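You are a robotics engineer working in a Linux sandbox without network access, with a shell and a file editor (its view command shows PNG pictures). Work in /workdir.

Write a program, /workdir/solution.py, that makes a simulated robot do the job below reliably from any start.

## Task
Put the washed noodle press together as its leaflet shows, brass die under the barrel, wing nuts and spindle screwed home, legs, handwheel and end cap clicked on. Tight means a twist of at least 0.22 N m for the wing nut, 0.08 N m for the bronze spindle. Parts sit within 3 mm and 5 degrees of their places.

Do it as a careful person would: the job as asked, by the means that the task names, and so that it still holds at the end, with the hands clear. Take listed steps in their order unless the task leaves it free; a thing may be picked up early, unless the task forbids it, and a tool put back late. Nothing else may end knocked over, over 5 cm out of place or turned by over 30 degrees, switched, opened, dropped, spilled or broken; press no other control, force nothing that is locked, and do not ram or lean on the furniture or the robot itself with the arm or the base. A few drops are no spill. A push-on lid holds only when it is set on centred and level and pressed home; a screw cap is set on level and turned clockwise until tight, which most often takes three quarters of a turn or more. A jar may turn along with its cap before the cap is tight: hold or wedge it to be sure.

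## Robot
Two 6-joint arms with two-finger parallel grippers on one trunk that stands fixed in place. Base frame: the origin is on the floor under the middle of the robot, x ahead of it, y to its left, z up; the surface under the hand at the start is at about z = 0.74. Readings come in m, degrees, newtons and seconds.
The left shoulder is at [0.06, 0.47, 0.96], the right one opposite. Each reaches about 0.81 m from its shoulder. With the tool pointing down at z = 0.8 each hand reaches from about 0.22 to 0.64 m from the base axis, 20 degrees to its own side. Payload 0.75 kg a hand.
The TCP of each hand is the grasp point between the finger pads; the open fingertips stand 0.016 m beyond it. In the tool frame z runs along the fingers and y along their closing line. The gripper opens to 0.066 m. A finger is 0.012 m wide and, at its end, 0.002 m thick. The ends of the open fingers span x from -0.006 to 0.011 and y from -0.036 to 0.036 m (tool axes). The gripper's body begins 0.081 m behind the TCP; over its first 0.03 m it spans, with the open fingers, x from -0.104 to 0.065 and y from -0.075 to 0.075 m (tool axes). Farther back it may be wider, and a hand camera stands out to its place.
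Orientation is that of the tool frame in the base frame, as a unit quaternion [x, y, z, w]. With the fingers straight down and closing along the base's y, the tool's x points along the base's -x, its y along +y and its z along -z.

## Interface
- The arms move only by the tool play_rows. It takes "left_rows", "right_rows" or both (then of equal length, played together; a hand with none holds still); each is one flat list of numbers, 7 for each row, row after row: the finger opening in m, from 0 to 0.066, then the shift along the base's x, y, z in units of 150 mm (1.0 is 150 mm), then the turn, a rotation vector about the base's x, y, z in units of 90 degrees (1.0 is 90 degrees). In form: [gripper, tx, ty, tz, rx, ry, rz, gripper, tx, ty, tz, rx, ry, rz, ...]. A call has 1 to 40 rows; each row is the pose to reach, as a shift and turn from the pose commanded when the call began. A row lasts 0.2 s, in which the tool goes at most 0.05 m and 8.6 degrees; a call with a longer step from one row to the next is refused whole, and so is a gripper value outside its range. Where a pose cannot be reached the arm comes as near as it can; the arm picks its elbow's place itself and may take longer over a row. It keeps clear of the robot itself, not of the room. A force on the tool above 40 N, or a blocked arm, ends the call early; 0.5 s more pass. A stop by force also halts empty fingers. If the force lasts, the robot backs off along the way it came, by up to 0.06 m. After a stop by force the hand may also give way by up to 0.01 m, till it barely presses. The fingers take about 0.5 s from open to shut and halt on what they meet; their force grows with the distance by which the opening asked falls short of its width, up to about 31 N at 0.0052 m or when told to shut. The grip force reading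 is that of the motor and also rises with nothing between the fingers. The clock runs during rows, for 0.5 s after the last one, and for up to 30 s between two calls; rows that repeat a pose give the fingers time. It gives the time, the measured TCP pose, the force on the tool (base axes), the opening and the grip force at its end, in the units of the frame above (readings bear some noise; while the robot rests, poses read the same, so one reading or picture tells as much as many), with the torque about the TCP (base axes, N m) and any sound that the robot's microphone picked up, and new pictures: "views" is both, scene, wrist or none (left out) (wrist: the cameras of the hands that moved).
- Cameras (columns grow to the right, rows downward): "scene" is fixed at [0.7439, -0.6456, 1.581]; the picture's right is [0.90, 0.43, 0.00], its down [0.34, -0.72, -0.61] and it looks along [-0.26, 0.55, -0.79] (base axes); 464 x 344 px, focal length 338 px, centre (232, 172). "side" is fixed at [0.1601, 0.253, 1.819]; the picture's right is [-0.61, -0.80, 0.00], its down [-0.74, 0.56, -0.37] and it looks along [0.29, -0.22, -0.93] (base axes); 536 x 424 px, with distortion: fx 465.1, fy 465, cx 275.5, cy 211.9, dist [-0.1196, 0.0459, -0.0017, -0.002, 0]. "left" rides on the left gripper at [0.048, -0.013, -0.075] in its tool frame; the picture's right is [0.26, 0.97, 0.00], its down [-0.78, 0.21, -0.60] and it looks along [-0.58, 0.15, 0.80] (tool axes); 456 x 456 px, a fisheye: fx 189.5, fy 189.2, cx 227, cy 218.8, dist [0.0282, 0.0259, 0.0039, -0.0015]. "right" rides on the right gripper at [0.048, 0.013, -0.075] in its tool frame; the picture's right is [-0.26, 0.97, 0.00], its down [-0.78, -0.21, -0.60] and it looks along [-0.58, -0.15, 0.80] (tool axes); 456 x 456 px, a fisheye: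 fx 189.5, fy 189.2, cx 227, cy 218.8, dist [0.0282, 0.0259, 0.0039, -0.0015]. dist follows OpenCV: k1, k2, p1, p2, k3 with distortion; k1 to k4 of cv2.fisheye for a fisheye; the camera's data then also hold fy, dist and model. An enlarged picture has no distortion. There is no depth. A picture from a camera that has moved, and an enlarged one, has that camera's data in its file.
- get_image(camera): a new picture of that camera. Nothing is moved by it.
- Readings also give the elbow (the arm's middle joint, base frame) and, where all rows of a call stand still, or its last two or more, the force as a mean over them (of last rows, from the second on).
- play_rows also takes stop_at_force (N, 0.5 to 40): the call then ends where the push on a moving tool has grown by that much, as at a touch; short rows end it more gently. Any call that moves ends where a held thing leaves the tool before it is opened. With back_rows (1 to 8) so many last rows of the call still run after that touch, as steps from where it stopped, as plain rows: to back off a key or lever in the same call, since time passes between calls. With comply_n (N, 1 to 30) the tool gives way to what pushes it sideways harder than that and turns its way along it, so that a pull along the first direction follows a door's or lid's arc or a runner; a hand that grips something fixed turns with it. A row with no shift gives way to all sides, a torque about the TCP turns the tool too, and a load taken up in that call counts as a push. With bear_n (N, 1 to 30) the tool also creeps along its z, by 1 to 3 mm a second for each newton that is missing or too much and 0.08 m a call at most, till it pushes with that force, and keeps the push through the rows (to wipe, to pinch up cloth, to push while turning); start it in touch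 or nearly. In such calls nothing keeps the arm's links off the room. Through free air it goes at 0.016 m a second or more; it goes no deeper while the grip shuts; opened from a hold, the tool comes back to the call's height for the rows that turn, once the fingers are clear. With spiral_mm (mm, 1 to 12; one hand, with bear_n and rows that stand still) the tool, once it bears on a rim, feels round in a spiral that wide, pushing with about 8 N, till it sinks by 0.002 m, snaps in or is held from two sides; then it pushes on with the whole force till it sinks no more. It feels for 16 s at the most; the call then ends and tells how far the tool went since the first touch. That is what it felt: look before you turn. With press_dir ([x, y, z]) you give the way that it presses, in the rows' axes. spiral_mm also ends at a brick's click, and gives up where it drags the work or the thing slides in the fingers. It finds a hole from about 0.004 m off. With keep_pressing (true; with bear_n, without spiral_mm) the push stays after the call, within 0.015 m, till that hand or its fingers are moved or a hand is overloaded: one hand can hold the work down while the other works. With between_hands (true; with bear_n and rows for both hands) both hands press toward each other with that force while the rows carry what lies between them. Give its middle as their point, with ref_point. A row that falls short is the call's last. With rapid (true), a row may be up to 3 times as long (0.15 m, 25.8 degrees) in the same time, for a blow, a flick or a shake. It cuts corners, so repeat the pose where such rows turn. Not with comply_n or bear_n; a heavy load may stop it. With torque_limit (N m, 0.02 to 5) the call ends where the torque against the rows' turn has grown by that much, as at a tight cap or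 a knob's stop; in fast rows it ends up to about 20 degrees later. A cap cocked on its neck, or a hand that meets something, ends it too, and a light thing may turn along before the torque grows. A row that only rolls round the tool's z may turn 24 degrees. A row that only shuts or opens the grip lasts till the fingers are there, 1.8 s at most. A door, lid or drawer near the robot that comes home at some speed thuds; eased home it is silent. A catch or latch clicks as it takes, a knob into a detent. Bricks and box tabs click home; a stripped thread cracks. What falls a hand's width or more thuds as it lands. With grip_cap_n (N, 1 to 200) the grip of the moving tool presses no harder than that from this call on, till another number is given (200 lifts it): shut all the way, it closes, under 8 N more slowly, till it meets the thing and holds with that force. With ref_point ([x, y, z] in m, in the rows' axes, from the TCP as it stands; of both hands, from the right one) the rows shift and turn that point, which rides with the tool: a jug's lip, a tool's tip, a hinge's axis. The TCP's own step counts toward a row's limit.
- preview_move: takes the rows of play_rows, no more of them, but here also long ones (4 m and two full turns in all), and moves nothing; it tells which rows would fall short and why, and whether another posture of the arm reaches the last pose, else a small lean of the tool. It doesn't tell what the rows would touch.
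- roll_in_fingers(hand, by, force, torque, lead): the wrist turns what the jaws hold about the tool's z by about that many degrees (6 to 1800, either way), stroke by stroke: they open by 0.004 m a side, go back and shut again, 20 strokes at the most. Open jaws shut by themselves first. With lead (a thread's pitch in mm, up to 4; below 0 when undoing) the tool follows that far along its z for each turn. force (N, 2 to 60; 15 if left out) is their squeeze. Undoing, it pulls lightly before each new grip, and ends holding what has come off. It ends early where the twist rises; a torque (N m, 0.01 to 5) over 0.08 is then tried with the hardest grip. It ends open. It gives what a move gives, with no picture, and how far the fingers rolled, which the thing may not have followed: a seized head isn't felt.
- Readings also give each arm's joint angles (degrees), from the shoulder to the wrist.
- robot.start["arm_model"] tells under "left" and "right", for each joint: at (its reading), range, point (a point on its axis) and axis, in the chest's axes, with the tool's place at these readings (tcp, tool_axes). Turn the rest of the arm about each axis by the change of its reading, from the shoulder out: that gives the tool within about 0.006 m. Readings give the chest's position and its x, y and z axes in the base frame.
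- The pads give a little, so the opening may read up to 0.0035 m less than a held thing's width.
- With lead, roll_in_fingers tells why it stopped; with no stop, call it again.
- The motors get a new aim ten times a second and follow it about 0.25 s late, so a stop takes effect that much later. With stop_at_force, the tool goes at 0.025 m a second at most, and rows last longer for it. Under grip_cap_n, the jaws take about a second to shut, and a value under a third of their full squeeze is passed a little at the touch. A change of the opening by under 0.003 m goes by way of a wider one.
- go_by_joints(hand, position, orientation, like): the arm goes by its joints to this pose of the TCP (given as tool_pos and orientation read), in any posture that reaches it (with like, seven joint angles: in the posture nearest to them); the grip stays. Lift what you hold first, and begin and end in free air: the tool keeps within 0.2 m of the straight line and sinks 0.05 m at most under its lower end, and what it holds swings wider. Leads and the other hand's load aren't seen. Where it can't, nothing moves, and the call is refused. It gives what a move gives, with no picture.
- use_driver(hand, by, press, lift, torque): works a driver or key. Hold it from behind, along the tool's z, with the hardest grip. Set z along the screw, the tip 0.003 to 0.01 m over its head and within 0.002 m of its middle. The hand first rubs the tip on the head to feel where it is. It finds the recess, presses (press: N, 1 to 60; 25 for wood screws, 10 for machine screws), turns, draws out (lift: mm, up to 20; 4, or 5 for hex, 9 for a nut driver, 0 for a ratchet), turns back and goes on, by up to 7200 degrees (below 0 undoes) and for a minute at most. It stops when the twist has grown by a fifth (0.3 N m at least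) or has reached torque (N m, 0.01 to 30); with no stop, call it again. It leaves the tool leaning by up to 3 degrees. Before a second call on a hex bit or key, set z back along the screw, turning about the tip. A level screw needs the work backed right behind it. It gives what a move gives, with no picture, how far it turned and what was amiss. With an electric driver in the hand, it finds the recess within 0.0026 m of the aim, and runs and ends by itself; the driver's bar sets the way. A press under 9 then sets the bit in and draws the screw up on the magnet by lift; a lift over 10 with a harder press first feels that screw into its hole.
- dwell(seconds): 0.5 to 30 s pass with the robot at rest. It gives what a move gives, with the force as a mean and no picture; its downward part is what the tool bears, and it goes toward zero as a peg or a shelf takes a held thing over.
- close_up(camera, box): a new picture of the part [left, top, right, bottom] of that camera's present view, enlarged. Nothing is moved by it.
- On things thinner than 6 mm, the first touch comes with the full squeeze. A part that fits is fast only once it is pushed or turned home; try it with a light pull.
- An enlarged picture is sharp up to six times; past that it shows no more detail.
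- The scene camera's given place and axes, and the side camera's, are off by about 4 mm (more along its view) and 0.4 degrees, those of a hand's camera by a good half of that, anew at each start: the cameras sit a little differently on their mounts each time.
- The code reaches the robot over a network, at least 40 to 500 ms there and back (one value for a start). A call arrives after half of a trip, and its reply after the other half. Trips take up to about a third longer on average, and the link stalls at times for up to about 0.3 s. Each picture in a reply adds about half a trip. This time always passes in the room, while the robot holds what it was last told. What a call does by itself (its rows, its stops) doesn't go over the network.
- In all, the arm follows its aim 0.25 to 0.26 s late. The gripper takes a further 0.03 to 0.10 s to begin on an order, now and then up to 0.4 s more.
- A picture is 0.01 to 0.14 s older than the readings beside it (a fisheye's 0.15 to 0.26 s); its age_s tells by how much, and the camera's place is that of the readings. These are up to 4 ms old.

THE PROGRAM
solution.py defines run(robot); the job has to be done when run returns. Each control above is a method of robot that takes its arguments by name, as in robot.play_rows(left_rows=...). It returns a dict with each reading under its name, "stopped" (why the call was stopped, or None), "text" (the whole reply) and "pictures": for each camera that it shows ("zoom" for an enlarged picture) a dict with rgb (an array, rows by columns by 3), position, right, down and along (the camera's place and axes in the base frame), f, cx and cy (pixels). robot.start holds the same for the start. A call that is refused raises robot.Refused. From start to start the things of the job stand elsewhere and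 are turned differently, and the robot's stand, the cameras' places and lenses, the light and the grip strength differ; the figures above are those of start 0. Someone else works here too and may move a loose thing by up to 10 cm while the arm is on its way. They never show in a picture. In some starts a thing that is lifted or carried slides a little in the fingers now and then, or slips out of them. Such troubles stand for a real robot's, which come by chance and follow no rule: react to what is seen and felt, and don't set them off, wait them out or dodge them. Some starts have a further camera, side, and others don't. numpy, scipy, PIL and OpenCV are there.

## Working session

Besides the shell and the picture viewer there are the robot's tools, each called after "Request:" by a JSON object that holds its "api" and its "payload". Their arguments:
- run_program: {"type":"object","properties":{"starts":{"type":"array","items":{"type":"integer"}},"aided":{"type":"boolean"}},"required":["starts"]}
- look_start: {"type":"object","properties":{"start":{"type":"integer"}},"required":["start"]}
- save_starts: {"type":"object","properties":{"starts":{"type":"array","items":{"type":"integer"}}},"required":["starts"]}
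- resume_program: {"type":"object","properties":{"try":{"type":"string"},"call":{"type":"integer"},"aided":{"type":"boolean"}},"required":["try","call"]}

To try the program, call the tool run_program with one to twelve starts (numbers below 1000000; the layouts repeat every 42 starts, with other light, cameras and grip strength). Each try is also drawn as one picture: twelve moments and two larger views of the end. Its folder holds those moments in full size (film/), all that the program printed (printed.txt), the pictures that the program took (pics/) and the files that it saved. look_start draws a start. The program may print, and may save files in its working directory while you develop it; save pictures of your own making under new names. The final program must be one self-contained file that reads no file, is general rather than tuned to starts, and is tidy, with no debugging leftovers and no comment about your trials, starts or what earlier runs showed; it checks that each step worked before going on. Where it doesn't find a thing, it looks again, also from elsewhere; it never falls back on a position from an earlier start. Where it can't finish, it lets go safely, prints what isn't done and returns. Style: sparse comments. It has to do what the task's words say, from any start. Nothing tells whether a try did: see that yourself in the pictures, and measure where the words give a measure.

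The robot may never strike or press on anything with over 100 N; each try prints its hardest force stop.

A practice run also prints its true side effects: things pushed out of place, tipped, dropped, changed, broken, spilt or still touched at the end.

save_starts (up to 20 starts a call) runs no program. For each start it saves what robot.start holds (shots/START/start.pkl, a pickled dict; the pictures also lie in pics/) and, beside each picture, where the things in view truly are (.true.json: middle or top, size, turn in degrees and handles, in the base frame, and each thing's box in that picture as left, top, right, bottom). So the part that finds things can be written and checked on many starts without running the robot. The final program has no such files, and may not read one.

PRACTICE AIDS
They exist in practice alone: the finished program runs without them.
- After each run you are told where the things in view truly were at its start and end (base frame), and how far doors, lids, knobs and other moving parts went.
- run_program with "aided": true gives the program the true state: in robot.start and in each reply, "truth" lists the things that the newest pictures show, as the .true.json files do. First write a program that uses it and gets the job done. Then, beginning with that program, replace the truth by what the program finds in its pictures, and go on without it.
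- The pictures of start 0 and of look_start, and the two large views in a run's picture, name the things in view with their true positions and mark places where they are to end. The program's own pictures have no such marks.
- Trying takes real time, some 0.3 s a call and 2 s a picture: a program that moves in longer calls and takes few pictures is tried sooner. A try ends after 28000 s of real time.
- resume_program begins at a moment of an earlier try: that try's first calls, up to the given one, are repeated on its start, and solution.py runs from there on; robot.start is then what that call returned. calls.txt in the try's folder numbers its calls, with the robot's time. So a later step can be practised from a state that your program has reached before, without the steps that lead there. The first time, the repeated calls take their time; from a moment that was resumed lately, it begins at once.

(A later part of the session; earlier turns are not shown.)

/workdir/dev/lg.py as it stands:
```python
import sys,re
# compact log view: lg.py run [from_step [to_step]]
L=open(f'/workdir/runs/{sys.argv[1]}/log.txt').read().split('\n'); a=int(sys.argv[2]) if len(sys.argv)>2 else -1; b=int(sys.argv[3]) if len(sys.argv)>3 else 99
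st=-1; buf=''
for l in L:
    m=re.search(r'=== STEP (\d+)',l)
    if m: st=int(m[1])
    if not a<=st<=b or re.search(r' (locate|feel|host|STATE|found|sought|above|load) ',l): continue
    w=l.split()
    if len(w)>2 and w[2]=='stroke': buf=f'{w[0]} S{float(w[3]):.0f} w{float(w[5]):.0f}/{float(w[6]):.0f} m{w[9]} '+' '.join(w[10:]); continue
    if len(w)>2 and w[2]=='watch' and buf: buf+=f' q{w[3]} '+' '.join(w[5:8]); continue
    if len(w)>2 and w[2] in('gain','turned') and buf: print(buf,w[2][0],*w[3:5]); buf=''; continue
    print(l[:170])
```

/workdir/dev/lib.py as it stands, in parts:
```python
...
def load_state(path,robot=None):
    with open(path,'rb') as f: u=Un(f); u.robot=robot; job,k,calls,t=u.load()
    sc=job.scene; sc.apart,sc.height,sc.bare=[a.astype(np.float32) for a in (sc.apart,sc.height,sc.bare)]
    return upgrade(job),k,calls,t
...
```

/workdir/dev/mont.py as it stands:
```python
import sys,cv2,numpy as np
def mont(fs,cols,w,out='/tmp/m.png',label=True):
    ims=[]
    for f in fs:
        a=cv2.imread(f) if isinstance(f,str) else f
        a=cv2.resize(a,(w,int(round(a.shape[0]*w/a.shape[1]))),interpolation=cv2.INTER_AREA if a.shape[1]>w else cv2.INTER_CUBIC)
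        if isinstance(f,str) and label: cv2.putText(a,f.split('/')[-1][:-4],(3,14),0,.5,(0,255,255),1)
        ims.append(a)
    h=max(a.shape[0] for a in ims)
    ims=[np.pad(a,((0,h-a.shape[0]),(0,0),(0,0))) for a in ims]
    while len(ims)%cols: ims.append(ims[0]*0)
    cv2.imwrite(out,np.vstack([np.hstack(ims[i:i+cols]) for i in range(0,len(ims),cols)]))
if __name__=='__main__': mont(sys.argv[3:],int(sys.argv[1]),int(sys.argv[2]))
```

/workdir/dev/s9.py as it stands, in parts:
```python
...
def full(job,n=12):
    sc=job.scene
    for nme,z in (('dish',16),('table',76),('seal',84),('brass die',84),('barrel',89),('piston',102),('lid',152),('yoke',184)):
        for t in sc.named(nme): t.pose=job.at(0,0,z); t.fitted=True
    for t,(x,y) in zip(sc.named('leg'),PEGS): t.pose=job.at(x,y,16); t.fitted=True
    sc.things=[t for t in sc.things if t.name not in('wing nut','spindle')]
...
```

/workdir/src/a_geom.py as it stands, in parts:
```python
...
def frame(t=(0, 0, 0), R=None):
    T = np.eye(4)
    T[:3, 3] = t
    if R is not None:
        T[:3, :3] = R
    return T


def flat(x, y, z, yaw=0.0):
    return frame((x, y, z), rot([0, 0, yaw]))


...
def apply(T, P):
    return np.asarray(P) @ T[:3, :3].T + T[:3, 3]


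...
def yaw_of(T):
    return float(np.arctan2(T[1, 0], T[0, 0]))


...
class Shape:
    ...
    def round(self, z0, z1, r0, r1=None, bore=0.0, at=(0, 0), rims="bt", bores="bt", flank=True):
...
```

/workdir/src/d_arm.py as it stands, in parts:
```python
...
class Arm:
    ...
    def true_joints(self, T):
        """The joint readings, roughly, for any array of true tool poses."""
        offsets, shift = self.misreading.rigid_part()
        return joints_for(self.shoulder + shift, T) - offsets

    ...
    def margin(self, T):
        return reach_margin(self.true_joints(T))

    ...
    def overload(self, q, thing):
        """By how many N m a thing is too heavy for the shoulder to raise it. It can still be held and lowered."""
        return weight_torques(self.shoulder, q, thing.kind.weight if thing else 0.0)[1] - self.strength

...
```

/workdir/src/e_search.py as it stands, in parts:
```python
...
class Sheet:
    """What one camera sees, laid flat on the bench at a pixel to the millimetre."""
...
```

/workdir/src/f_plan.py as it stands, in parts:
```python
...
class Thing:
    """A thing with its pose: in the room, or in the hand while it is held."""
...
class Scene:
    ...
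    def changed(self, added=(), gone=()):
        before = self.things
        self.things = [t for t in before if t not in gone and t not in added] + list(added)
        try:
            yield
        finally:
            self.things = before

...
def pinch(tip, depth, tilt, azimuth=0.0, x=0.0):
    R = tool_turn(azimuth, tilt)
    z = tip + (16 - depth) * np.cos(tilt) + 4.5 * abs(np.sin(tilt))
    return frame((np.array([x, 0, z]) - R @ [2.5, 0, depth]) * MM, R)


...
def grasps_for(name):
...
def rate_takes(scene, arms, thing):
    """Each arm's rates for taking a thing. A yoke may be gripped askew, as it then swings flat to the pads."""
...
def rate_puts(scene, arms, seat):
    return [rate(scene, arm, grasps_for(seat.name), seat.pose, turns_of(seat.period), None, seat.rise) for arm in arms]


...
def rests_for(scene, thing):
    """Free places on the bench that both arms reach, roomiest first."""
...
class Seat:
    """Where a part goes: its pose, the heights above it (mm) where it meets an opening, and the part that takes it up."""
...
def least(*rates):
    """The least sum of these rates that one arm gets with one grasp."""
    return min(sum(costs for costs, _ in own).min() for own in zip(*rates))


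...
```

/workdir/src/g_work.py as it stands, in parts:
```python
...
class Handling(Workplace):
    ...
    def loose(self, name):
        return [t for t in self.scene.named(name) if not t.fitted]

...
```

```bash
cd /workdir; python3 dev/lg.py 038_start25 | cut -c1-160 | head -50; python3 dev/lg.py 038_start27 | grep -E "STEP|PLAN|TROUBLE|shut" | cut -c1-160 | head -30; python3 dev/lg.py 038_start31 | grep -E "missing|STEP|PLAN|TROUBLE|shut|searched" | cut -c1-160 | tail -42; grep -E "found|missing" runs/038_start31/log.txt
```

```text
19 15s base 0.79 0.59 716
19 15s base 0.79 0.69 1089
19 15s missing []
38 70s shut in ['brass die'] ['leg', 'leg', 'leg']
38 70s === STEP 0 leg
38 70s PLAN brass die right 7.75 seat tilt 40.00 [0.630 -0.066] [0.510 -0.170]
41 88s sight brass die 0.13 93 [7.9 9.8 17.9 0.2 -1.0 0.1]
41 88s TROUBLE Setback('it is not where it was') sight<reach_for<take<advance
47 94s searched brass die 0.91 [0.639 0.004] 0.00
47 94s TROUBLE Stuck('no hand can take it to its place') advance<complete
48 98s TROUBLE Stuck('no hand can take it to its place') advance<complete
49 99s TROUBLE Stuck('no hand can take it to its place') advance<complete
50 101s TROUBLE Stuck('no hand can take it to its place') advance<complete
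51 102s TROUBLE Stuck('no hand can take it to its place') advance<complete
52 104s TROUBLE Stuck('no hand can take it to its place') advance<complete
53 106s TROUBLE Stuck('no hand can take it to its place') advance<complete
54 107s TROUBLE Stuck('no hand can take it to its place') advance<complete
55 109s TROUBLE Stuck('no hand can take it to its place') advance<complete
56 111s TROUBLE Stuck('no hand can take it to its place') advance<complete
57 112s TROUBLE Stuck('no hand can take it to its place') advance<complete
58 114s TROUBLE Stuck('no hand can take it to its place') advance<complete
59 116s TROUBLE Stuck('no hand can take it to its place') advance<complete
60 117s TROUBLE Stuck('no hand can take it to its place') advance<complete
61 119s TROUBLE Stuck('no hand can take it to its place') advance<complete
61 119s FAIL Traceback (most recent call last):
  File "/workdir/dev/lib.py", line 75, in dev_run
    job=Job(robot); job.assemble()
                    ~~~~~~~~~~~~^^
  File "/workdir/src/i_job.py", line 132, in assemble
    self.work()
    ~~~~~~~~~^^
  File "/workdir/src/i_job.py", line 138, in work
    self.make_way()
    ~~~~~~~~~~~~~^^
  File "/workdir/src/i_job.py", line 74, in make_way
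    if self.move_aside(thing, [T for cost, T in rests[:6] if np.isfinite(cost)]):
       ~~~~~~~~~~~~~~~^^^^^^^^^^^^^^^^^^^^^^^^^^^^^^^^^^^^^^^^^^^^^^^^^^^^^^^^^^
  File "/workdir/src/i_job.py", line 63, in move_aside
    self.complete(seat)
    ~~~~~~~~~~~~~^^^^^^
  File "/workdir/src/i_job.py", line 126, in complete
    raise Setback(f"the {seat.name} could not be put in place")
lib.Setback: the brass die could not be put in place


63 130s shut in [] ['leg', 'leg', 'leg']
63 130s === STEP 0 leg
63 130s PLAN leg right 2.88 seat tilt 30.00 [0.401 0.040] [0.538 -0.016]
94 210s === STEP 1 leg
94 210s PLAN leg left 2.66 seat tilt 25.00 [0.445 0.062] [0.466 -0.022]
122 263s === STEP 2 leg
122 263s PLAN leg left 11.30 rest tilt 10.00 [0.438 0.246] [0.380 0.030]
145 310s PLAN leg right 2.06 seat tilt 15.00 [0.380 0.030] [0.551 -0.175]
173 367s === STEP 3 leg
173 367s PLAN leg left 11.41 rest tilt 10.00 [0.498 0.272] [0.380 0.030]
204 426s PLAN leg right 2.24 seat tilt 15.00 [0.380 0.030] [0.480 -0.181]
235 483s === STEP 4 dish
235 483s PLAN dish left 9.35 seat tilt 43.59 [0.337 0.229] [0.509 -0.099]
269 547s === STEP 5 table
269 547s PLAN table left 54.08 drag tilt 20.00 [0.557 0.137] [0.469 0.185]
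286 595s TROUBLE Stuck('no hand can take it to its place') advance<complete
287 608s TROUBLE Stuck('no hand can take it to its place') advance<complete
288 619s TROUBLE Stuck('no hand can take it to its place') advance<complete
289 645s TROUBLE Stuck('no hand can take it to its place') advance<complete
290 656s TROUBLE Stuck('no hand can take it to its place') advance<complete
291 666s TROUBLE Stuck('no hand can take it to its place') advance<complete
292 678s TROUBLE Stuck('no hand can take it to its place') advance<complete
293 689s TROUBLE Stuck('no hand can take it to its place') advance<complete
294 700s TROUBLE Stuck('no hand can take it to its place') advance<complete
295 712s TROUBLE Stuck('no hand can take it to its place') advance<complete
296 723s TROUBLE Stuck('no hand can take it to its place') advance<complete
297 734s TROUBLE Stuck('no hand can take it to its place') advance<complete
298 745s TROUBLE Stuck('no hand can take it to its place') advance<complete
299 756s TROUBLE Stuck('no hand can take it to its place') advance<complete
300 767s TROUBLE Stuck('no hand can take it to its place') advance<complete
1064 2132s searched spindle 0.46 [0.410 0.504] 0.00
1064 2132s searched spindle 0.44 [0.435 0.504] 0.00
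1064 2132s TROUBLE Missing('it is not to be found') refind<advance<complete
1084 2141s searched spindle 0.47 [0.592 0.522] 0.00
1084 2141s searched spindle 0.38 [0.430 0.502] 0.00
1084 2141s searched spindle 0.38 [0.569 0.528] 0.00
1084 2141s searched spindle 0.35 [0.411 0.513] 0.00
1115 2206s searched spindle 0.52 [0.580 0.527] 0.00
1115 2206s searched spindle 0.51 [0.580 0.515] 0.00
1115 2206s searched spindle 0.45 [0.305 -0.289] 0.00
1115 2206s searched spindle 0.44 [0.303 -0.296] 0.00
1136 2246s searched spindle 0.52 [0.572 0.522] 0.00
1136 2246s searched spindle 0.48 [0.410 0.501] 0.00
1136 2246s searched spindle 0.47 [0.410 0.511] 0.00
1136 2246s searched spindle 0.42 [0.436 0.504] 0.00
1136 2246s TROUBLE Missing('it is not to be found') refind<advance<complete
1156 2256s searched spindle 0.48 [0.592 0.522] 0.00
1156 2256s searched spindle 0.38 [0.430 0.502] 0.00
1156 2256s searched spindle 0.38 [0.569 0.528] 0.00
1156 2256s searched spindle 0.34 [0.415 0.523] 0.00
1187 2320s searched spindle 0.53 [0.580 0.527] 0.00
1187 2320s searched spindle 0.52 [0.580 0.514] 0.00
1187 2320s searched spindle 0.46 [0.303 -0.297] 0.00
1187 2320s searched spindle 0.44 [0.581 0.509] 0.00
1208 2361s searched spindle 0.54 [0.574 0.525] 0.00
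1208 2361s searched spindle 0.46 [0.571 0.521] 0.00
1208 2361s searched spindle 0.46 [0.410 0.511] 0.00
1208 2361s searched spindle 0.45 [0.411 0.500] 0.00
1208 2361s TROUBLE Missing('it is not to be found') refind<advance<complete
1228 2370s searched spindle 0.47 [0.592 0.522] 0.00
1228 2370s searched spindle 0.39 [0.430 0.502] 0.00
1228 2370s searched spindle 0.38 [0.569 0.528] 0.00
1228 2370s searched spindle 0.33 [0.411 0.513] 0.00
1259 2434s searched spindle 0.52 [0.580 0.515] 0.00
1259 2434s searched spindle 0.51 [0.580 0.528] 0.00
1259 2434s searched spindle 0.44 [0.581 0.508] 0.00
1259 2434s searched spindle 0.44 [0.303 -0.296] 0.00
1280 2475s searched spindle 0.51 [0.571 0.522] 0.00
1280 2475s searched spindle 0.50 [0.574 0.526] 0.00
1280 2475s searched spindle 0.46 [0.411 0.513] 0.00
1280 2475s searched spindle 0.46 [0.410 0.501] 0.00
1280 2475s TROUBLE Missing('it is not to be found') refind<advance<complete
22 13s found table 0.94 [0.561 0.333] 86.68
22 13s found yoke 0.99 [0.617 -0.115] 96.00
22 13s found handwheel 0.78 [0.505 -0.183] 0.00
22 13s found dish 0.86 [0.348 0.394] 0.00
22 13s found seal 0.80 [0.311 0.129] 0.00
22 13s found lid 0.92 [0.362 -0.063] 0.00
22 13s found barrel 0.92 [0.351 0.286] 0.00
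22 13s found piston 0.96 [0.465 -0.070] 0.00
22 13s found brass die 0.89 [0.326 0.044] 0.00
22 13s found black die 1.02 [0.346 -0.142] 0.00
22 13s found white die 0.92 [0.544 -0.083] 0.00
22 13s found holder 0.81 [0.401 -0.240] 0.00
22 13s found leg 1.02 [0.477 0.306] 0.00
22 13s found leg 0.98 [0.414 0.307] 0.00
22 13s found leg 0.97 [0.676 0.356] 0.00
22 13s found leg 0.88 [0.387 0.209] 0.00
22 13s found end cap 0.87 [0.599 -0.253] 0.00
22 13s found wing nut 0.88 [0.556 -0.280] 98.00
22 13s found wing nut 0.76 [0.290 -0.307] 16.00
22 13s missing ['spindle']
73 135s found table 0.93 [0.561 0.333] 86.81
73 135s found yoke 0.97 [0.617 -0.115] 96.00
73 135s found handwheel 0.81 [0.505 -0.182] 0.00
73 135s found dish 0.83 [0.348 0.394] 0.00
73 135s found seal 0.78 [0.312 0.129] 0.00
73 135s found lid 0.91 [0.362 -0.063] 0.00
73 135s found barrel 0.90 [0.351 0.287] 0.00
73 135s found piston 0.96 [0.465 -0.070] 0.00
73 135s found brass die 0.85 [0.326 0.045] 0.00
73 135s found black die 0.99 [0.346 -0.142] 0.00
73 135s found white die 0.92 [0.544 -0.082] 0.00
73 135s found holder 0.85 [0.401 -0.240] -0.14
73 135s found leg 0.94 [0.477 0.306] 0.00
73 135s found leg 0.94 [0.414 0.307] 0.00
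73 135s found leg 0.89 [0.388 0.209] 0.00
73 135s found leg 0.88 [0.676 0.356] 0.00
73 135s found end cap 0.88 [0.600 -0.253] 0.00
73 135s found wing nut 0.94 [0.557 -0.279] 97.72
73 135s found wing nut 0.81 [0.291 -0.306] 11.93
73 135s found table 0.93 [0.561 0.333] 86.81
73 135s found yoke 0.97 [0.617 -0.115] 96.00
73 135s found handwheel 0.81 [0.505 -0.182] 0.00
73 135s found dish 0.83 [0.348 0.394] 0.00
73 135s found seal 0.78 [0.312 0.129] 0.00
73 135s found lid 0.91 [0.362 -0.063] 0.00
73 135s found barrel 0.90 [0.351 0.287] 0.00
73 135s found piston 0.96 [0.465 -0.070] 0.00
73 135s found brass die 0.85 [0.326 0.045] 0.00
73 135s found black die 0.99 [0.346 -0.142] 0.00
73 135s found white die 0.92 [0.544 -0.082] 0.00
73 135s found holder 0.85 [0.401 -0.240] -0.14
73 135s found leg 0.94 [0.477 0.306] 0.00
73 135s found leg 0.94 [0.414 0.307] 0.00
73 135s found leg 0.89 [0.388 0.209] 0.00
73 135s found leg 0.88 [0.676 0.356] 0.00
73 135s found end cap 0.88 [0.600 -0.253] 0.00
73 135s found wing nut 0.94 [0.557 -0.279] 97.72
73 135s found wing nut 0.81 [0.291 -0.306] 11.93
1064 2132s TROUBLE Missing('it is not to be found') refind<advance<complete
1136 2246s TROUBLE Missing('it is not to be found') refind<advance<complete
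1208 2361s TROUBLE Missing('it is not to be found') refind<advance<complete
1280 2475s TROUBLE Missing('it is not to be found') refind<advance<complete
```

```bash
cd /workdir; python3 dev/mont.py 2 800 runs/038_start25/film/11* runs/038_start27/film/11* runs/038_start31/film/00* runs/038_start31/film/11*
```

```text
(no output)
```

View /tmp/m.png

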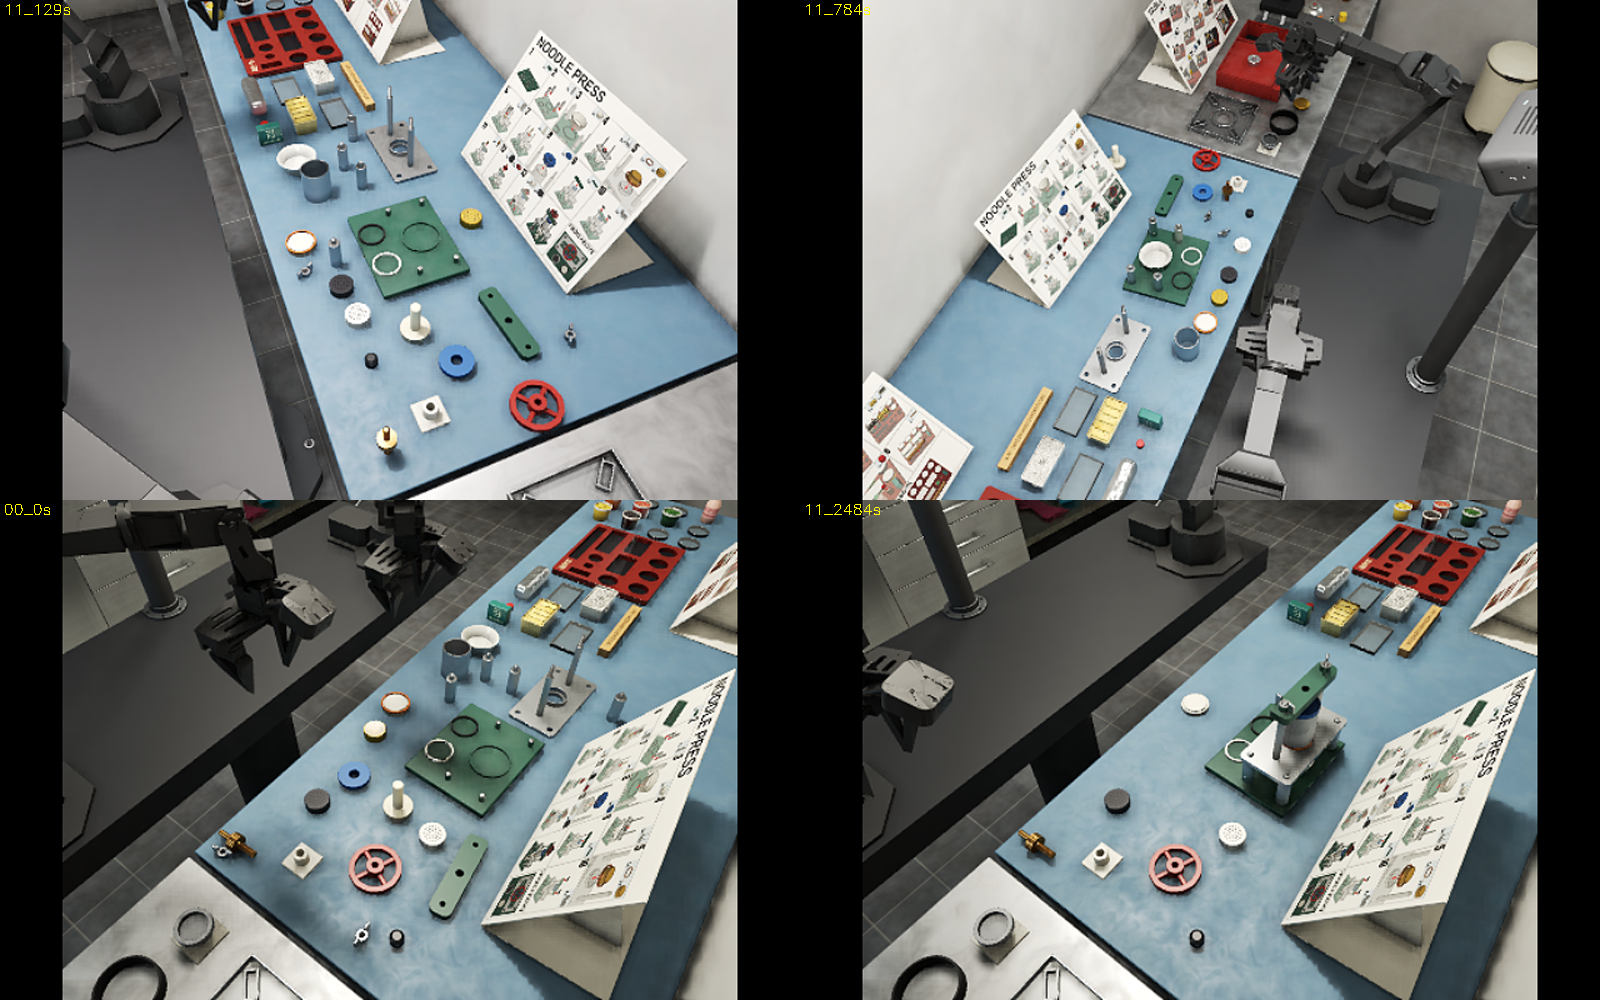

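```bash
cd /workdir; python3 dev/lg.py 038_start27 269 287 | cut -c1-160; cat dev/s8.py; python3 dev/lg.py 038_start24 | awk '/STEP 7/{f=1} /STEP 8/{exit} f' | cut -c1-150 | head -90
```

```text
from lib import *
os.chdir('/workdir/dev/fake')
def dry(job,seat,out):
    txt=seat.name[:5]+('' if seat.host else '*')+':'; th=None
    for _ in range(9):
        L=[seat.meant] if seat.meant else job.loose(seat.name)
        if not L: out.append(seat.name+' none'); return
        p=cheapest(plan_move(job.scene,job.arms,t,seat) for t in L)
        if not np.isfinite(p.cost) and seat.host and job.unblock(seat): continue
        if not np.isfinite(p.cost): th=L[0]; txt+='XXXX(%.0f,%.0f)'%tuple(min(norm((T[:3,3]-a.shoulder)[:2]) for a in job.arms)*100 for T in(th.pose,seat.pose)); th.pose=seat.pose; break
        th=p.thing; txt+=f'{p.arm.hand[0]}{180-lean_of(p.grasp.pose)/DEG:.0f}/{p.cost:.0f}'+'>'*p.resting+'~'*p.dragging+('[%.1f,%.1f]'%tuple(p.arm.overload(p.arm.true_joints(T@p.grasp.pose),th) for T in(p.source,p.goal)) if th.name=='table' else ''); th.pose=p.goal
        if not p.resting and not p.dragging: break
    th.fitted=bool(seat.host); seat.part=th
    if seat.host and seat.name in THREADS:
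        sc=Screw(seat)
        try: w=best_swing(job.scene,job.arms,sc); txt+=f'@{w.span/DEG:.0f}'
        except Stuck: txt+='@XXXX'
        th.pose=sc.home
    out.append(txt)
if __name__=='__main__':
  for s in sys.argv[1].split(','):
    job=load_state(f'state_f{s}.pkl')[0]; out=[]; t0=time.time()
    job.todo=job.seats(); job.look_ahead(); t1=time.time()-t0; job.complete=lambda seat:dry(job,seat,out); DEV.step=lambda j:0
    job.work()
    print(s,f'({t1:.0f}+{time.time()-t0:.0f}s)',[t.name for t,_ in job.shut_in],' '.join(o for o in out if 'XX' in o or 'table' in o or '*' in o or '~' in o or int(re.findall(r'/(\d+)',o+'/99')[0])>=int(os.environ.get('C',20))),flush=True)
277 490s === STEP 7 table
277 490s PLAN table left 19.54 drag tilt 0.00 [0.596 0.390] [0.557 0.396]
280 529s sight table 0.70 260 [0.1 -1.3 0.5 0.1 -0.5 -0.6]
283 534s sight table 0.67 260 [-0.4 0.2 -0.4 0.2 -0.0 0.2]
284 536s at grasp [-0.1 -0.1 0.7 -0.2 0.0 -0.1]
285 538s width 50.30 27.80
287 543s pulled [18.4, -2.9, -7.3]
294 553s searched table 0.89 [0.560 0.395] 81.00
294 553s PLAN table left 7.04 seat tilt 0.00 [0.560 0.395] [0.500 0.136]
297 561s sight table 0.70 260 [-0.8 -0.4 -0.0 -0.1 -0.1 0.1]
300 566s sight table 0.67 260 [-0.2 0.5 0.0 0.0 0.1 0.1]
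301 568s at grasp [0.6 -0.9 0.7 -0.0 -0.3 -0.2]
302 570s width 49.70 28.30
309 581s TROUBLE Setback('the press is not to be made out from here') measure<hover<put<set_down
313 584s hover [7.2 -3.8 -28.6 0.2 -0.3 0.2] 0.36
317 588s TROUBLE Setback('the press is not to be made out from here') measure<hover<put<set_down
321 592s TROUBLE Setback('the press is not to be made out from here') measure<hover<put<set_down
325 596s TROUBLE Setback('the press is not to be made out from here') measure<hover<put<set_down
329 600s TROUBLE Setback('the press is not to be made out from here') measure<hover<put<set_down
333 604s TROUBLE Setback('the press is not to be made out from here') measure<hover<put<set_down
337 608s TROUBLE Setback('the press is not to be made out from here') measure<hover<put<set_down
341 612s TROUBLE Setback('the press is not to be made out from here') measure<hover<put<set_down
345 615s TROUBLE Setback('the press is not to be made out from here') measure<hover<put<set_down
349 619s TROUBLE Setback('the press is not to be made out from here') measure<hover<put<set_down
353 623s hover [2.5 -0.7 -14.4 -0.6 -0.9 0.4] 0.60
357 627s hover [-0.0 0.3 -9.0 -0.3 -0.6 0.4] 0.61
361 633s lowered 5.00 [-0.9 -0.6 1.9 -0.0 0.4 -0.3]
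362 634s lowered -1.50 [-0.1 -0.6 1.0 -0.4 0.2 -0.3]
363 636s pressed 6 [-7.4, 5.4, 2.9]
364 638s inside 1.01 False
367 639s seen at [0.5 0.6 1.1 -0.7 0.4 -0.1]
372 647s inspect table 0.72 252 [0.3 0.8 0.5 -0.1 0.1 -0.3]Traceback (most recent call last):
  File "/workdir/dev/lg.py", line 13, in <module>
    print(l[:170])
    ~~~~~^^^^^^^^^
BrokenPipeError: [Errno 32] Broken pipe
```

```bash
cd /workdir; awk '$1>=269 && $1<=287' runs/038_start27/log.txt | cut -c1-160; awk '$1>=302 && $1<=357' runs/038_start24/log.txt | cut -c1-140 | head -50; ls runs/038_start24/dbg | awk '$0>"0302" && $0<"0360"'; cat dev/s14.py | head -20
```

```text
269 547s locate 0.66 659 [0.2 -0.0 0.9 0.1 0.0 -0.1]
269 547s inspect dish 0.80 131 [0.4 0.6 1.1 -0.2 -0.7 -0.0]
269 547s STATE 5 call 269
269 547s === STEP 5 table
269 547s PLAN table left 54.08 drag tilt 20.00 [0.557 0.137] [0.469 0.185]
272 569s sight table 0.74 260 [-1.1 -0.3 0.2 0.0 -0.1 -0.3]
275 574s sight table 0.70 260 [0.3 -0.9 0.0 0.0 0.0 -0.4]
276 576s at grasp [-1.3 0.8 -1.3 0.1 0.2 -0.1]
277 578s width 12.50 32.90
279 585s pulled [13.8, -7.4, -3.7]
286 595s locate 0.66 750 [0.3 0.2 1.5 0.1 -0.4 -0.3]
286 595s searched table 0.84 [0.490 0.180] 88.50
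286 595s TROUBLE Stuck('no hand can take it to its place') advance<complete
287 608s TROUBLE Stuck('no hand can take it to its place') advance<complete
302 570s width 49.70 28.30
303 573s load 6.71 -0.65 31.68
305 574s feel 0.65 260 [0.4 0.3 0.4 -0.2 -0.7 4.2]
309 581s feel 0.67 260 [0.1 -0.0 -0.0 0.1 -0.1 0.1]
309 581s locate 0.39 60 [0.2 -1.3 0.0 -0.1 0.0 -0.0]
309 581s host 0.00 0 [0.0 0.0 0.0]
309 581s TROUBLE Setback('the press is not to be made out from here') measure<hover<put<set_down
313 584s feel 0.68 260 [0.0 -0.0 -0.0 0.0 -0.0 0.0]
313 584s locate 0.42 64 [-0.4 -1.3 -0.7 -0.2 0.0 -0.0]
313 584s host 0.00 0 [0.0 0.0 0.0]
313 584s hover [7.2 -3.8 -28.6 0.2 -0.3 0.2] 0.36
317 588s feel 0.68 260 [0.0 0.0 -0.0 0.0 0.0 0.0]
317 588s locate 0.35 52 [-0.6 -0.9 -0.1 -0.1 0.1 0.0]
317 588s host 0.00 0 [0.0 0.0 0.0]
317 588s TROUBLE Setback('the press is not to be made out from here') measure<hover<put<set_down
321 592s feel 0.67 260 [0.0 -0.0 0.0 -0.0 -0.0 0.0]
321 592s locate 0.38 54 [-0.4 -0.1 -0.1 -0.0 0.1 0.0]
321 592s host 0.00 0 [0.0 0.0 0.0]
321 592s TROUBLE Setback('the press is not to be made out from here') measure<hover<put<set_down
325 596s feel 0.67 260 [0.0 0.0 0.1 -0.0 0.0 -0.0]
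325 596s locate 0.37 53 [-0.1 -0.3 -0.0 -0.0 0.0 0.0]
325 596s host 0.00 0 [0.0 0.0 0.0]
325 596s TROUBLE Setback('the press is not to be made out from here') measure<hover<put<set_down
329 600s feel 0.68 260 [-0.0 -0.0 -0.0 -0.0 -0.0 -0.0]
329 600s locate 0.37 58 [-1.0 0.8 2.2 0.1 0.2 -0.1]
329 600s host 0.00 0 [0.0 0.0 0.0]
329 600s TROUBLE Setback('the press is not to be made out from here') measure<hover<put<set_down
333 604s feel 0.67 260 [-0.0 -0.0 -0.1 0.0 -0.0 0.0]
333 604s locate 0.34 57 [0.6 1.1 1.9 0.1 -0.0 -0.1]
333 604s host 0.00 0 [0.0 0.0 0.0]
333 604s TROUBLE Setback('the press is not to be made out from here') measure<hover<put<set_down
337 608s feel 0.67 260 [0.0 0.0 0.0 0.0 0.0 -0.0]
337 608s locate 0.28 66 [1.3 0.4 1.0 0.0 -0.2 -0.1]
337 608s host 0.00 0 [0.0 0.0 0.0]
337 608s TROUBLE Setback('the press is not to be made out from here') measure<hover<put<set_down
341 612s feel 0.67 260 [0.0 0.0 0.1 -0.0 0.0 -0.0]
341 612s locate 0.29 52 [1.6 0.0 0.6 0.0 -0.2 -0.0]
341 612s host 0.00 0 [0.0 0.0 0.0]
341 612s TROUBLE Setback('the press is not to be made out from here') measure<hover<put<set_down
345 615s feel 0.66 260 [0.0 -0.0 -0.0 0.0 -0.0 0.0]
345 615s locate 0.28 52 [1.4 1.1 0.7 0.1 -0.2 -0.0]
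345 615s host 0.00 0 [0.0 0.0 0.0]
345 615s TROUBLE Setback('the press is not to be made out from here') measure<hover<put<set_down
349 619s feel 0.67 260 [0.0 0.0 -0.0 0.0 -0.0 0.0]
349 619s locate 0.34 54 [1.1 1.0 0.6 0.1 -0.1 -0.0]
349 619s host 0.00 0 [0.0 0.0 0.0]
349 619s TROUBLE Setback('the press is not to be made out from here') measure<hover<put<set_down
353 623s feel 0.67 260 [-0.0 -0.0 -0.0 -0.0 -0.0 0.0]
353 623s locate 0.44 60 [-0.7 0.0 1.8 -0.0 0.2 -0.1]
353 623s host 0.49 13 [0.0 -0.4 0.0]
0305_feel0.jpg
0309_feel0.jpg
0313_feel0.jpg
0313_measure0.jpg
0313_measure1.jpg
0317_feel0.jpg
0321_feel0.jpg
0325_feel0.jpg
0329_feel0.jpg
0333_feel0.jpg
0337_feel0.jpg
0341_feel0.jpg
0345_feel0.jpg
0349_feel0.jpg
0353_feel0.jpg
0353_measure0.jpg
0353_measure1.jpg
0357_feel0.jpg
0357_measure0.jpg
0357_measure1.jpg
from lib import *
import json
def pic(run,n):
    calls=[int(l.split()[0]) for l in open(f'/workdir/runs/{run}/calls.txt') if 'close_up' in l or 'get_image' in l]
    fs=sorted([f for f in glob.glob(f'/workdir/runs/{run}/pics/*.json') if '/000_' not in f],key=lambda f:int(f.split('/')[-1].split('_')[0]))
    f=fs[calls.index(n)]; d=json.load(open(f)); d['rgb']=cv2.imread(f[:-4]+'png')[:,:,::-1]; return d
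if __name__=='__main__':
    ims=[]
    for run,ns in(('028_start5',(1250,1255,1290)),('028_start15',(1076,1110)),('028_start17',(1196,))):
        for n in ns:
            a=pic(run,n)['rgb'][:,:,::-1]; a=(255*(a/255.)**.5).astype(np.uint8); h,w=a.shape[:2]
            ims.append(cv2.rotate(a[h//4:3*h//4+h//8,w//5:w*4//5],cv2.ROTATE_180))
    mont(ims,3,520)
```

```bash
cd /workdir; D=runs/038_start24/dbg; python3 dev/mont.py 3 600 $D/0313_measure0.jpg $D/0313_measure1.jpg $D/0353_measure1.jpg $D/0357_measure0.jpg $D/0357_measure1.jpg runs/038_start24/film/04*
```

```text
(no output)
```

View /tmp/m.png

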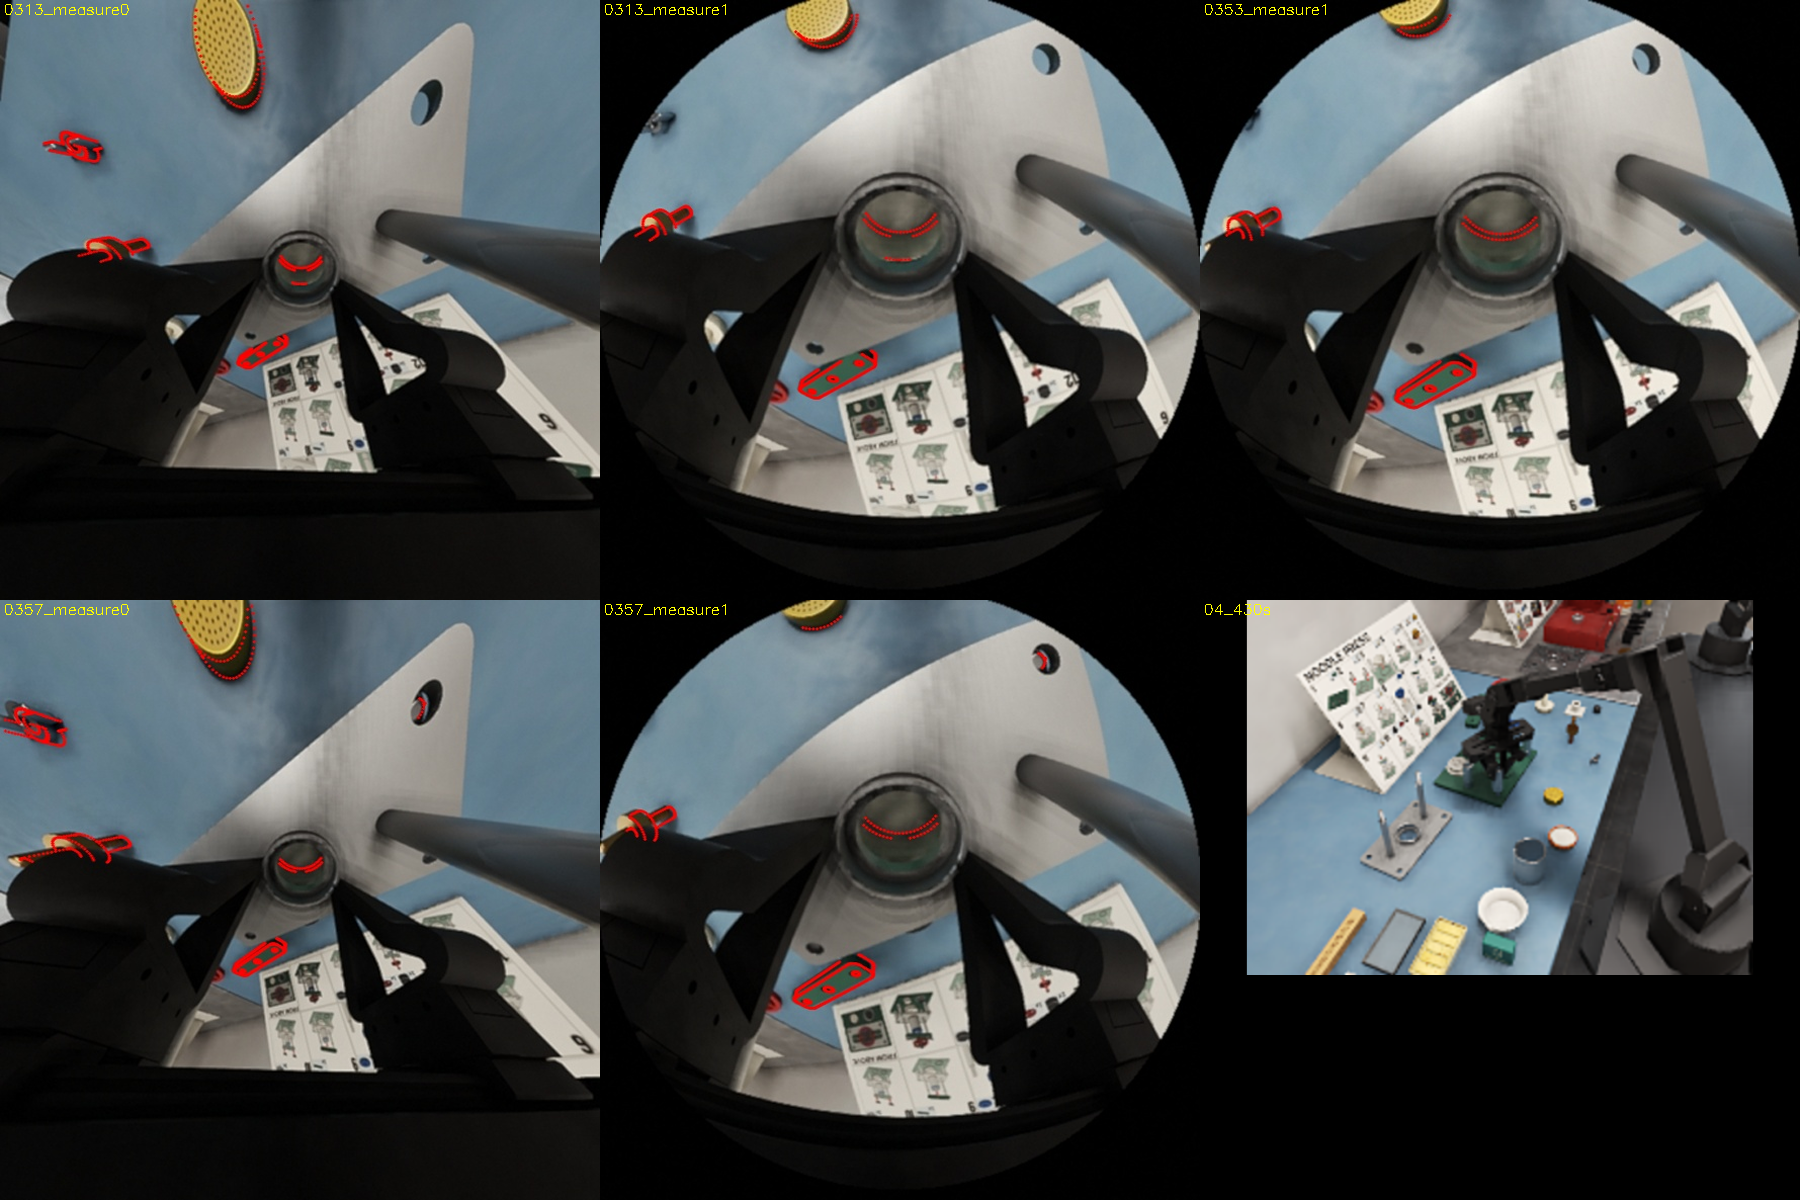

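```bash
cd /workdir/dev; cat > s29.py <<'E'
from lib import *
os.chdir('/tmp')
def topview(job,extra=(),name='/tmp/top.png',marks=()):
    sc=job.scene; im=np.full(Sheet.SIZE+(3,),255,np.uint8); im[sc.bare==0]=(200,200,200); im[sc.apart==0]=(120,120,120)
    im=np.ascontiguousarray(im)
    px=lambda P:(((np.asarray(P)[...,:2]-Sheet.CORNER)/MM)[...,::-1]).astype(np.int32)
    for col,ts in(((0,0,0),sc.things),((0,0,255),extra)):
        for t in ts:
            for u in px(apply(t.pose,np.vstack([t.shape.points,t.shape.hull]))): cv2.circle(im,tuple(map(int,u)),1,col,-1)
    for P,col in marks: cv2.circle(im,tuple(map(int,px(P))),4,col,-1)
    for a in job.arms:
        for r in(.55,.6,.65,.7,.75): cv2.circle(im,tuple(map(int,px(a.shoulder))),int(r*1000),(255,180,0) if a.hand=='left' else (0,180,0),1)
    cv2.imwrite(name,im[::-1,::-1])
if __name__=='__main__':
    job=load_state('/workdir/runs/038_start27/state_5.pkl')[0]; sc=job.scene; seat=job.todo[0]; th=job.loose('table')[0]
    G=grasps_for('table')
    for pose in(th.pose,flat(.49,.18,BENCH,88.5*DEG)):
        th.pose=pose
        takes=rate_takes(sc,job.arms,th)
        with sc.changed(gone=[th]):
            puts=rate_puts(sc,job.arms,seat); rests=rests_for(sc,th)
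        for a,t,p in zip(job.arms,takes,puts):
            print(a.hand,'take',t[0].min().round(1),np.isfinite(t[0]).sum(),'put',p[0].min().round(1),np.isfinite(p[0]).sum(),'both',(t[0]+p[0]).min())
        print([ (T[:2,3].round(2).tolist(),round(yaw_of(T)/DEG)) for T in rests])
    topview(job,[Thing(th.kind,T) for T in rests])
E
python3 s29.py
```

```text
left take 24.7 1 put inf 0 both inf
right take inf 0 put 0.8 79 both inf
[([0.43, 0.11], 100), ([0.47, 0.08], 0), ([0.42, 0.15], 100), ([0.42, 0.15], 120), ([0.47, 0.12], 0), ([0.47, 0.12], 60), ([0.47, 0.12], 80), ([0.47, 0.12], 100), ([0.47, 0.12], 120), ([0.47, 0.12], 140), ([0.38, 0.19], 140), ([0.38, 0.19], 160), ([0.51, 0.08], 0)]
left take 8.0 9 put inf 0 both inf
right take inf 0 put 0.8 79 both inf
[([0.43, 0.11], 100), ([0.47, 0.08], 0), ([0.42, 0.15], 100), ([0.42, 0.15], 120), ([0.47, 0.12], 0), ([0.47, 0.12], 60), ([0.47, 0.12], 80), ([0.47, 0.12], 100), ([0.47, 0.12], 120), ([0.47, 0.12], 140), ([0.38, 0.19], 140), ([0.38, 0.19], 160), ([0.51, 0.08], 0)]
```

View /tmp/top.png

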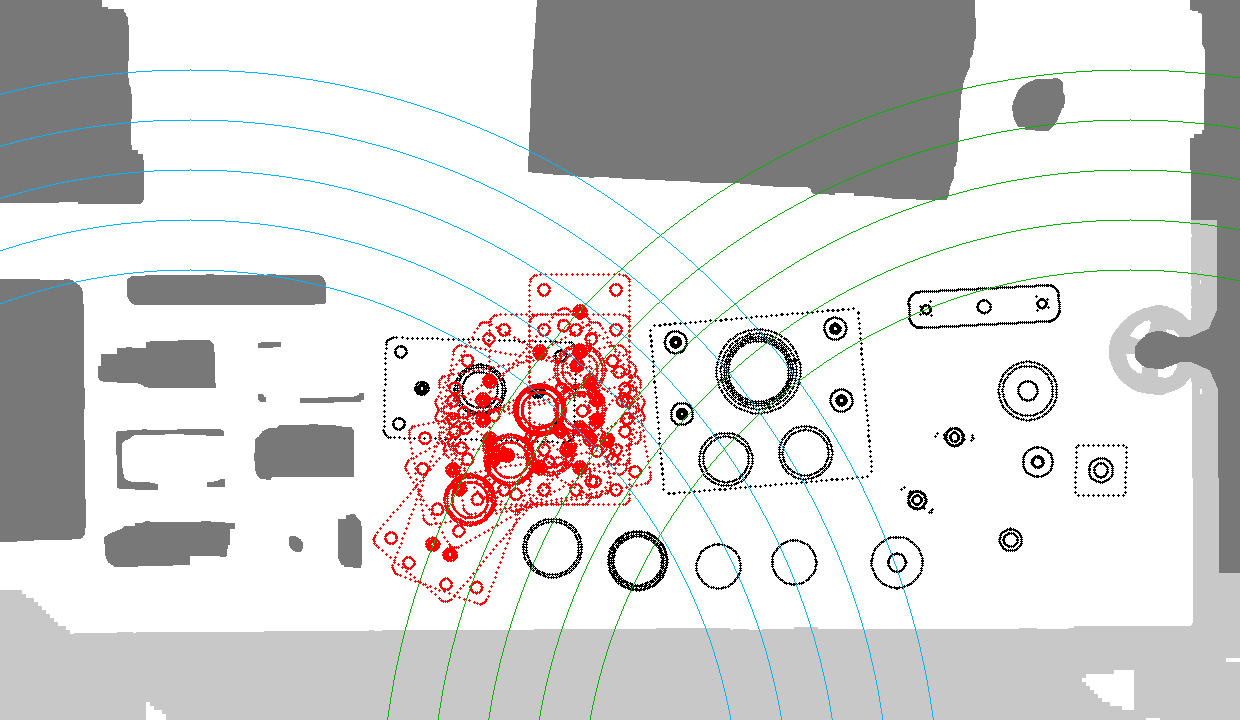

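```bash
cd /workdir/dev; cat > s30.py <<'E'
from s29 import *
job=load_state('/workdir/runs/038_start27/state_5.pkl')[0]; sc=job.scene; seat=job.todo[0]; th=job.loose('table')[0]
G=grasps_for('table'); R=job.arms[1]
for tilt in range(-20,66,10):
    best=0
    for r in np.arange(.3,.8,.005):
        T=frame(R.shoulder*[1,1,0]+[r,0,BENCH])@pinch(9.5,10,tilt*DEG)
        if R.margin(T)>0 and R.overload(R.true_joints(T),th)<0: best=r
    print(tilt,round(best,3),end='; ')
print()
th.pose=flat(.49,.18,BENCH,88.5*DEG)
bars=[t for t in sc.things if t.name in PINCHES and not t.fitted and t is not th]
with sc.changed(gone=bars+[th]):
    puts=rate_puts(sc,job.arms,seat); rests=rests_for(sc,th)
    for T in rests:
        t=Thing(th.kind,T); up=rate_takes(sc,job.arms,t); dn=rate_puts(sc,job.arms,Seat('table',T))
        print(T[:2,3].round(2),round(yaw_of(T)/DEG),[round(u[0].min(),1) for u in up],[round(u[0].min(),1) for u in dn],round(least(up,puts),1))
    topview(job,[Thing(th.kind,T) for T in rests])
E
python3 s30.py; python3 lg.py 038_start27 | head -8;  grep -E "found|missing" ../runs/038_start27/log.txt | tail -22
```

```text
-20 0.49; -10 0.51; 0 0.53; 10 0.555; 20 0.575; 30 0.59; 40 0; 50 0; 60 0; 
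[0.38 0.1 ] 160 [np.float64(4.7), np.float64(inf)] [np.float64(1.1), np.float64(2.5)] inf
[0.42 0.1 ] 160 [np.float64(6.8), np.float64(inf)] [np.float64(1.1), np.float64(2.3)] inf
[0.36 0.14] 0 [np.float64(5.0), np.float64(inf)] [np.float64(1.1), np.float64(3.1)] inf
[0.36 0.14] 120 [np.float64(4.5), np.float64(inf)] [np.float64(1.1), np.float64(3.5)] inf
[0.36 0.14] 140 [np.float64(4.6), np.float64(inf)] [np.float64(1.1), np.float64(2.5)] inf
[ 0.33 -0.15] 100 [np.float64(inf), np.float64(4.6)] [np.float64(inf), np.float64(1.0)] 8.0
[0.46 0.08] 0 [np.float64(7.6), np.float64(inf)] [np.float64(1.2), np.float64(7.4)] inf
[0.4  0.14] 0 [np.float64(4.9), np.float64(inf)] [np.float64(1.1), np.float64(4.3)] inf
[0.4  0.14] 20 [np.float64(4.9), np.float64(inf)] [np.float64(1.1), np.float64(inf)] inf
[0.4  0.14] 40 [np.float64(4.7), np.float64(inf)] [np.float64(1.1), np.float64(inf)] inf
[0.4  0.14] 60 [np.float64(4.5), np.float64(inf)] [np.float64(1.1), np.float64(inf)] inf
[0.4  0.14] 100 [np.float64(4.4), np.float64(inf)] [np.float64(1.1), np.float64(inf)] inf
[0.4  0.14] 120 [np.float64(4.5), np.float64(inf)] [np.float64(1.1), np.float64(4.9)] inf
[0.4  0.14] 140 [np.float64(4.6), np.float64(inf)] [np.float64(1.1), np.float64(3.4)] inf
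[0.4  0.14] 160 [np.float64(4.7), np.float64(inf)] [np.float64(1.1), np.float64(3.4)] inf
12 14s base 0.83 0.76 523
12 14s base 0.89 0.68 1040
12 14s missing ['handwheel', 'piston', 'brass die']
63 130s shut in [] ['leg', 'leg', 'leg']
63 130s === STEP 0 leg
63 130s PLAN leg right 2.88 seat tilt 30.00 [0.401 0.040] [0.538 -0.016]
66 169s sight leg 0.68 134 [2.6 -2.6 1.1 0.2 -1.5 0.0]
69 174s sight leg 0.65 134 [-0.4 -0.2 0.4 0.1 -0.1 0.0]
63 130s found leg 0.82 [0.445 0.062] 0.00
63 130s found end cap 0.91 [0.340 -0.351] 0.00
63 130s found wing nut 0.90 [0.380 -0.257] 52.00
63 130s found wing nut 0.90 [0.443 -0.295] 87.03
63 130s found table 0.89 [0.557 0.137] 70.47
63 130s found yoke 0.91 [0.573 -0.324] 93.00
63 130s found dish 0.90 [0.337 0.229] 0.00
63 130s found seal 0.70 [0.319 0.022] 0.00
63 130s found lid 0.95 [0.489 -0.368] 0.00
63 130s found barrel 0.84 [0.332 0.107] 0.00
63 130s found piston 0.65 [0.317 -0.237] 0.00
63 130s found brass die 0.67 [0.314 -0.059] 0.00
63 130s found black die 0.89 [0.318 -0.134] 0.00
63 130s found spindle 0.89 [0.418 -0.378] 0.00
63 130s found holder 0.85 [0.410 -0.441] -0.42
63 130s found leg 0.89 [0.438 0.246] 0.00
63 130s found leg 0.86 [0.498 0.272] 0.00
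63 130s found leg 0.84 [0.401 0.040] 0.00
63 130s found leg 0.82 [0.445 0.062] 0.00
63 130s found end cap 0.91 [0.340 -0.351] 0.00
63 130s found wing nut 0.90 [0.380 -0.257] 52.00
63 130s found wing nut 0.90 [0.443 -0.295] 87.03
```

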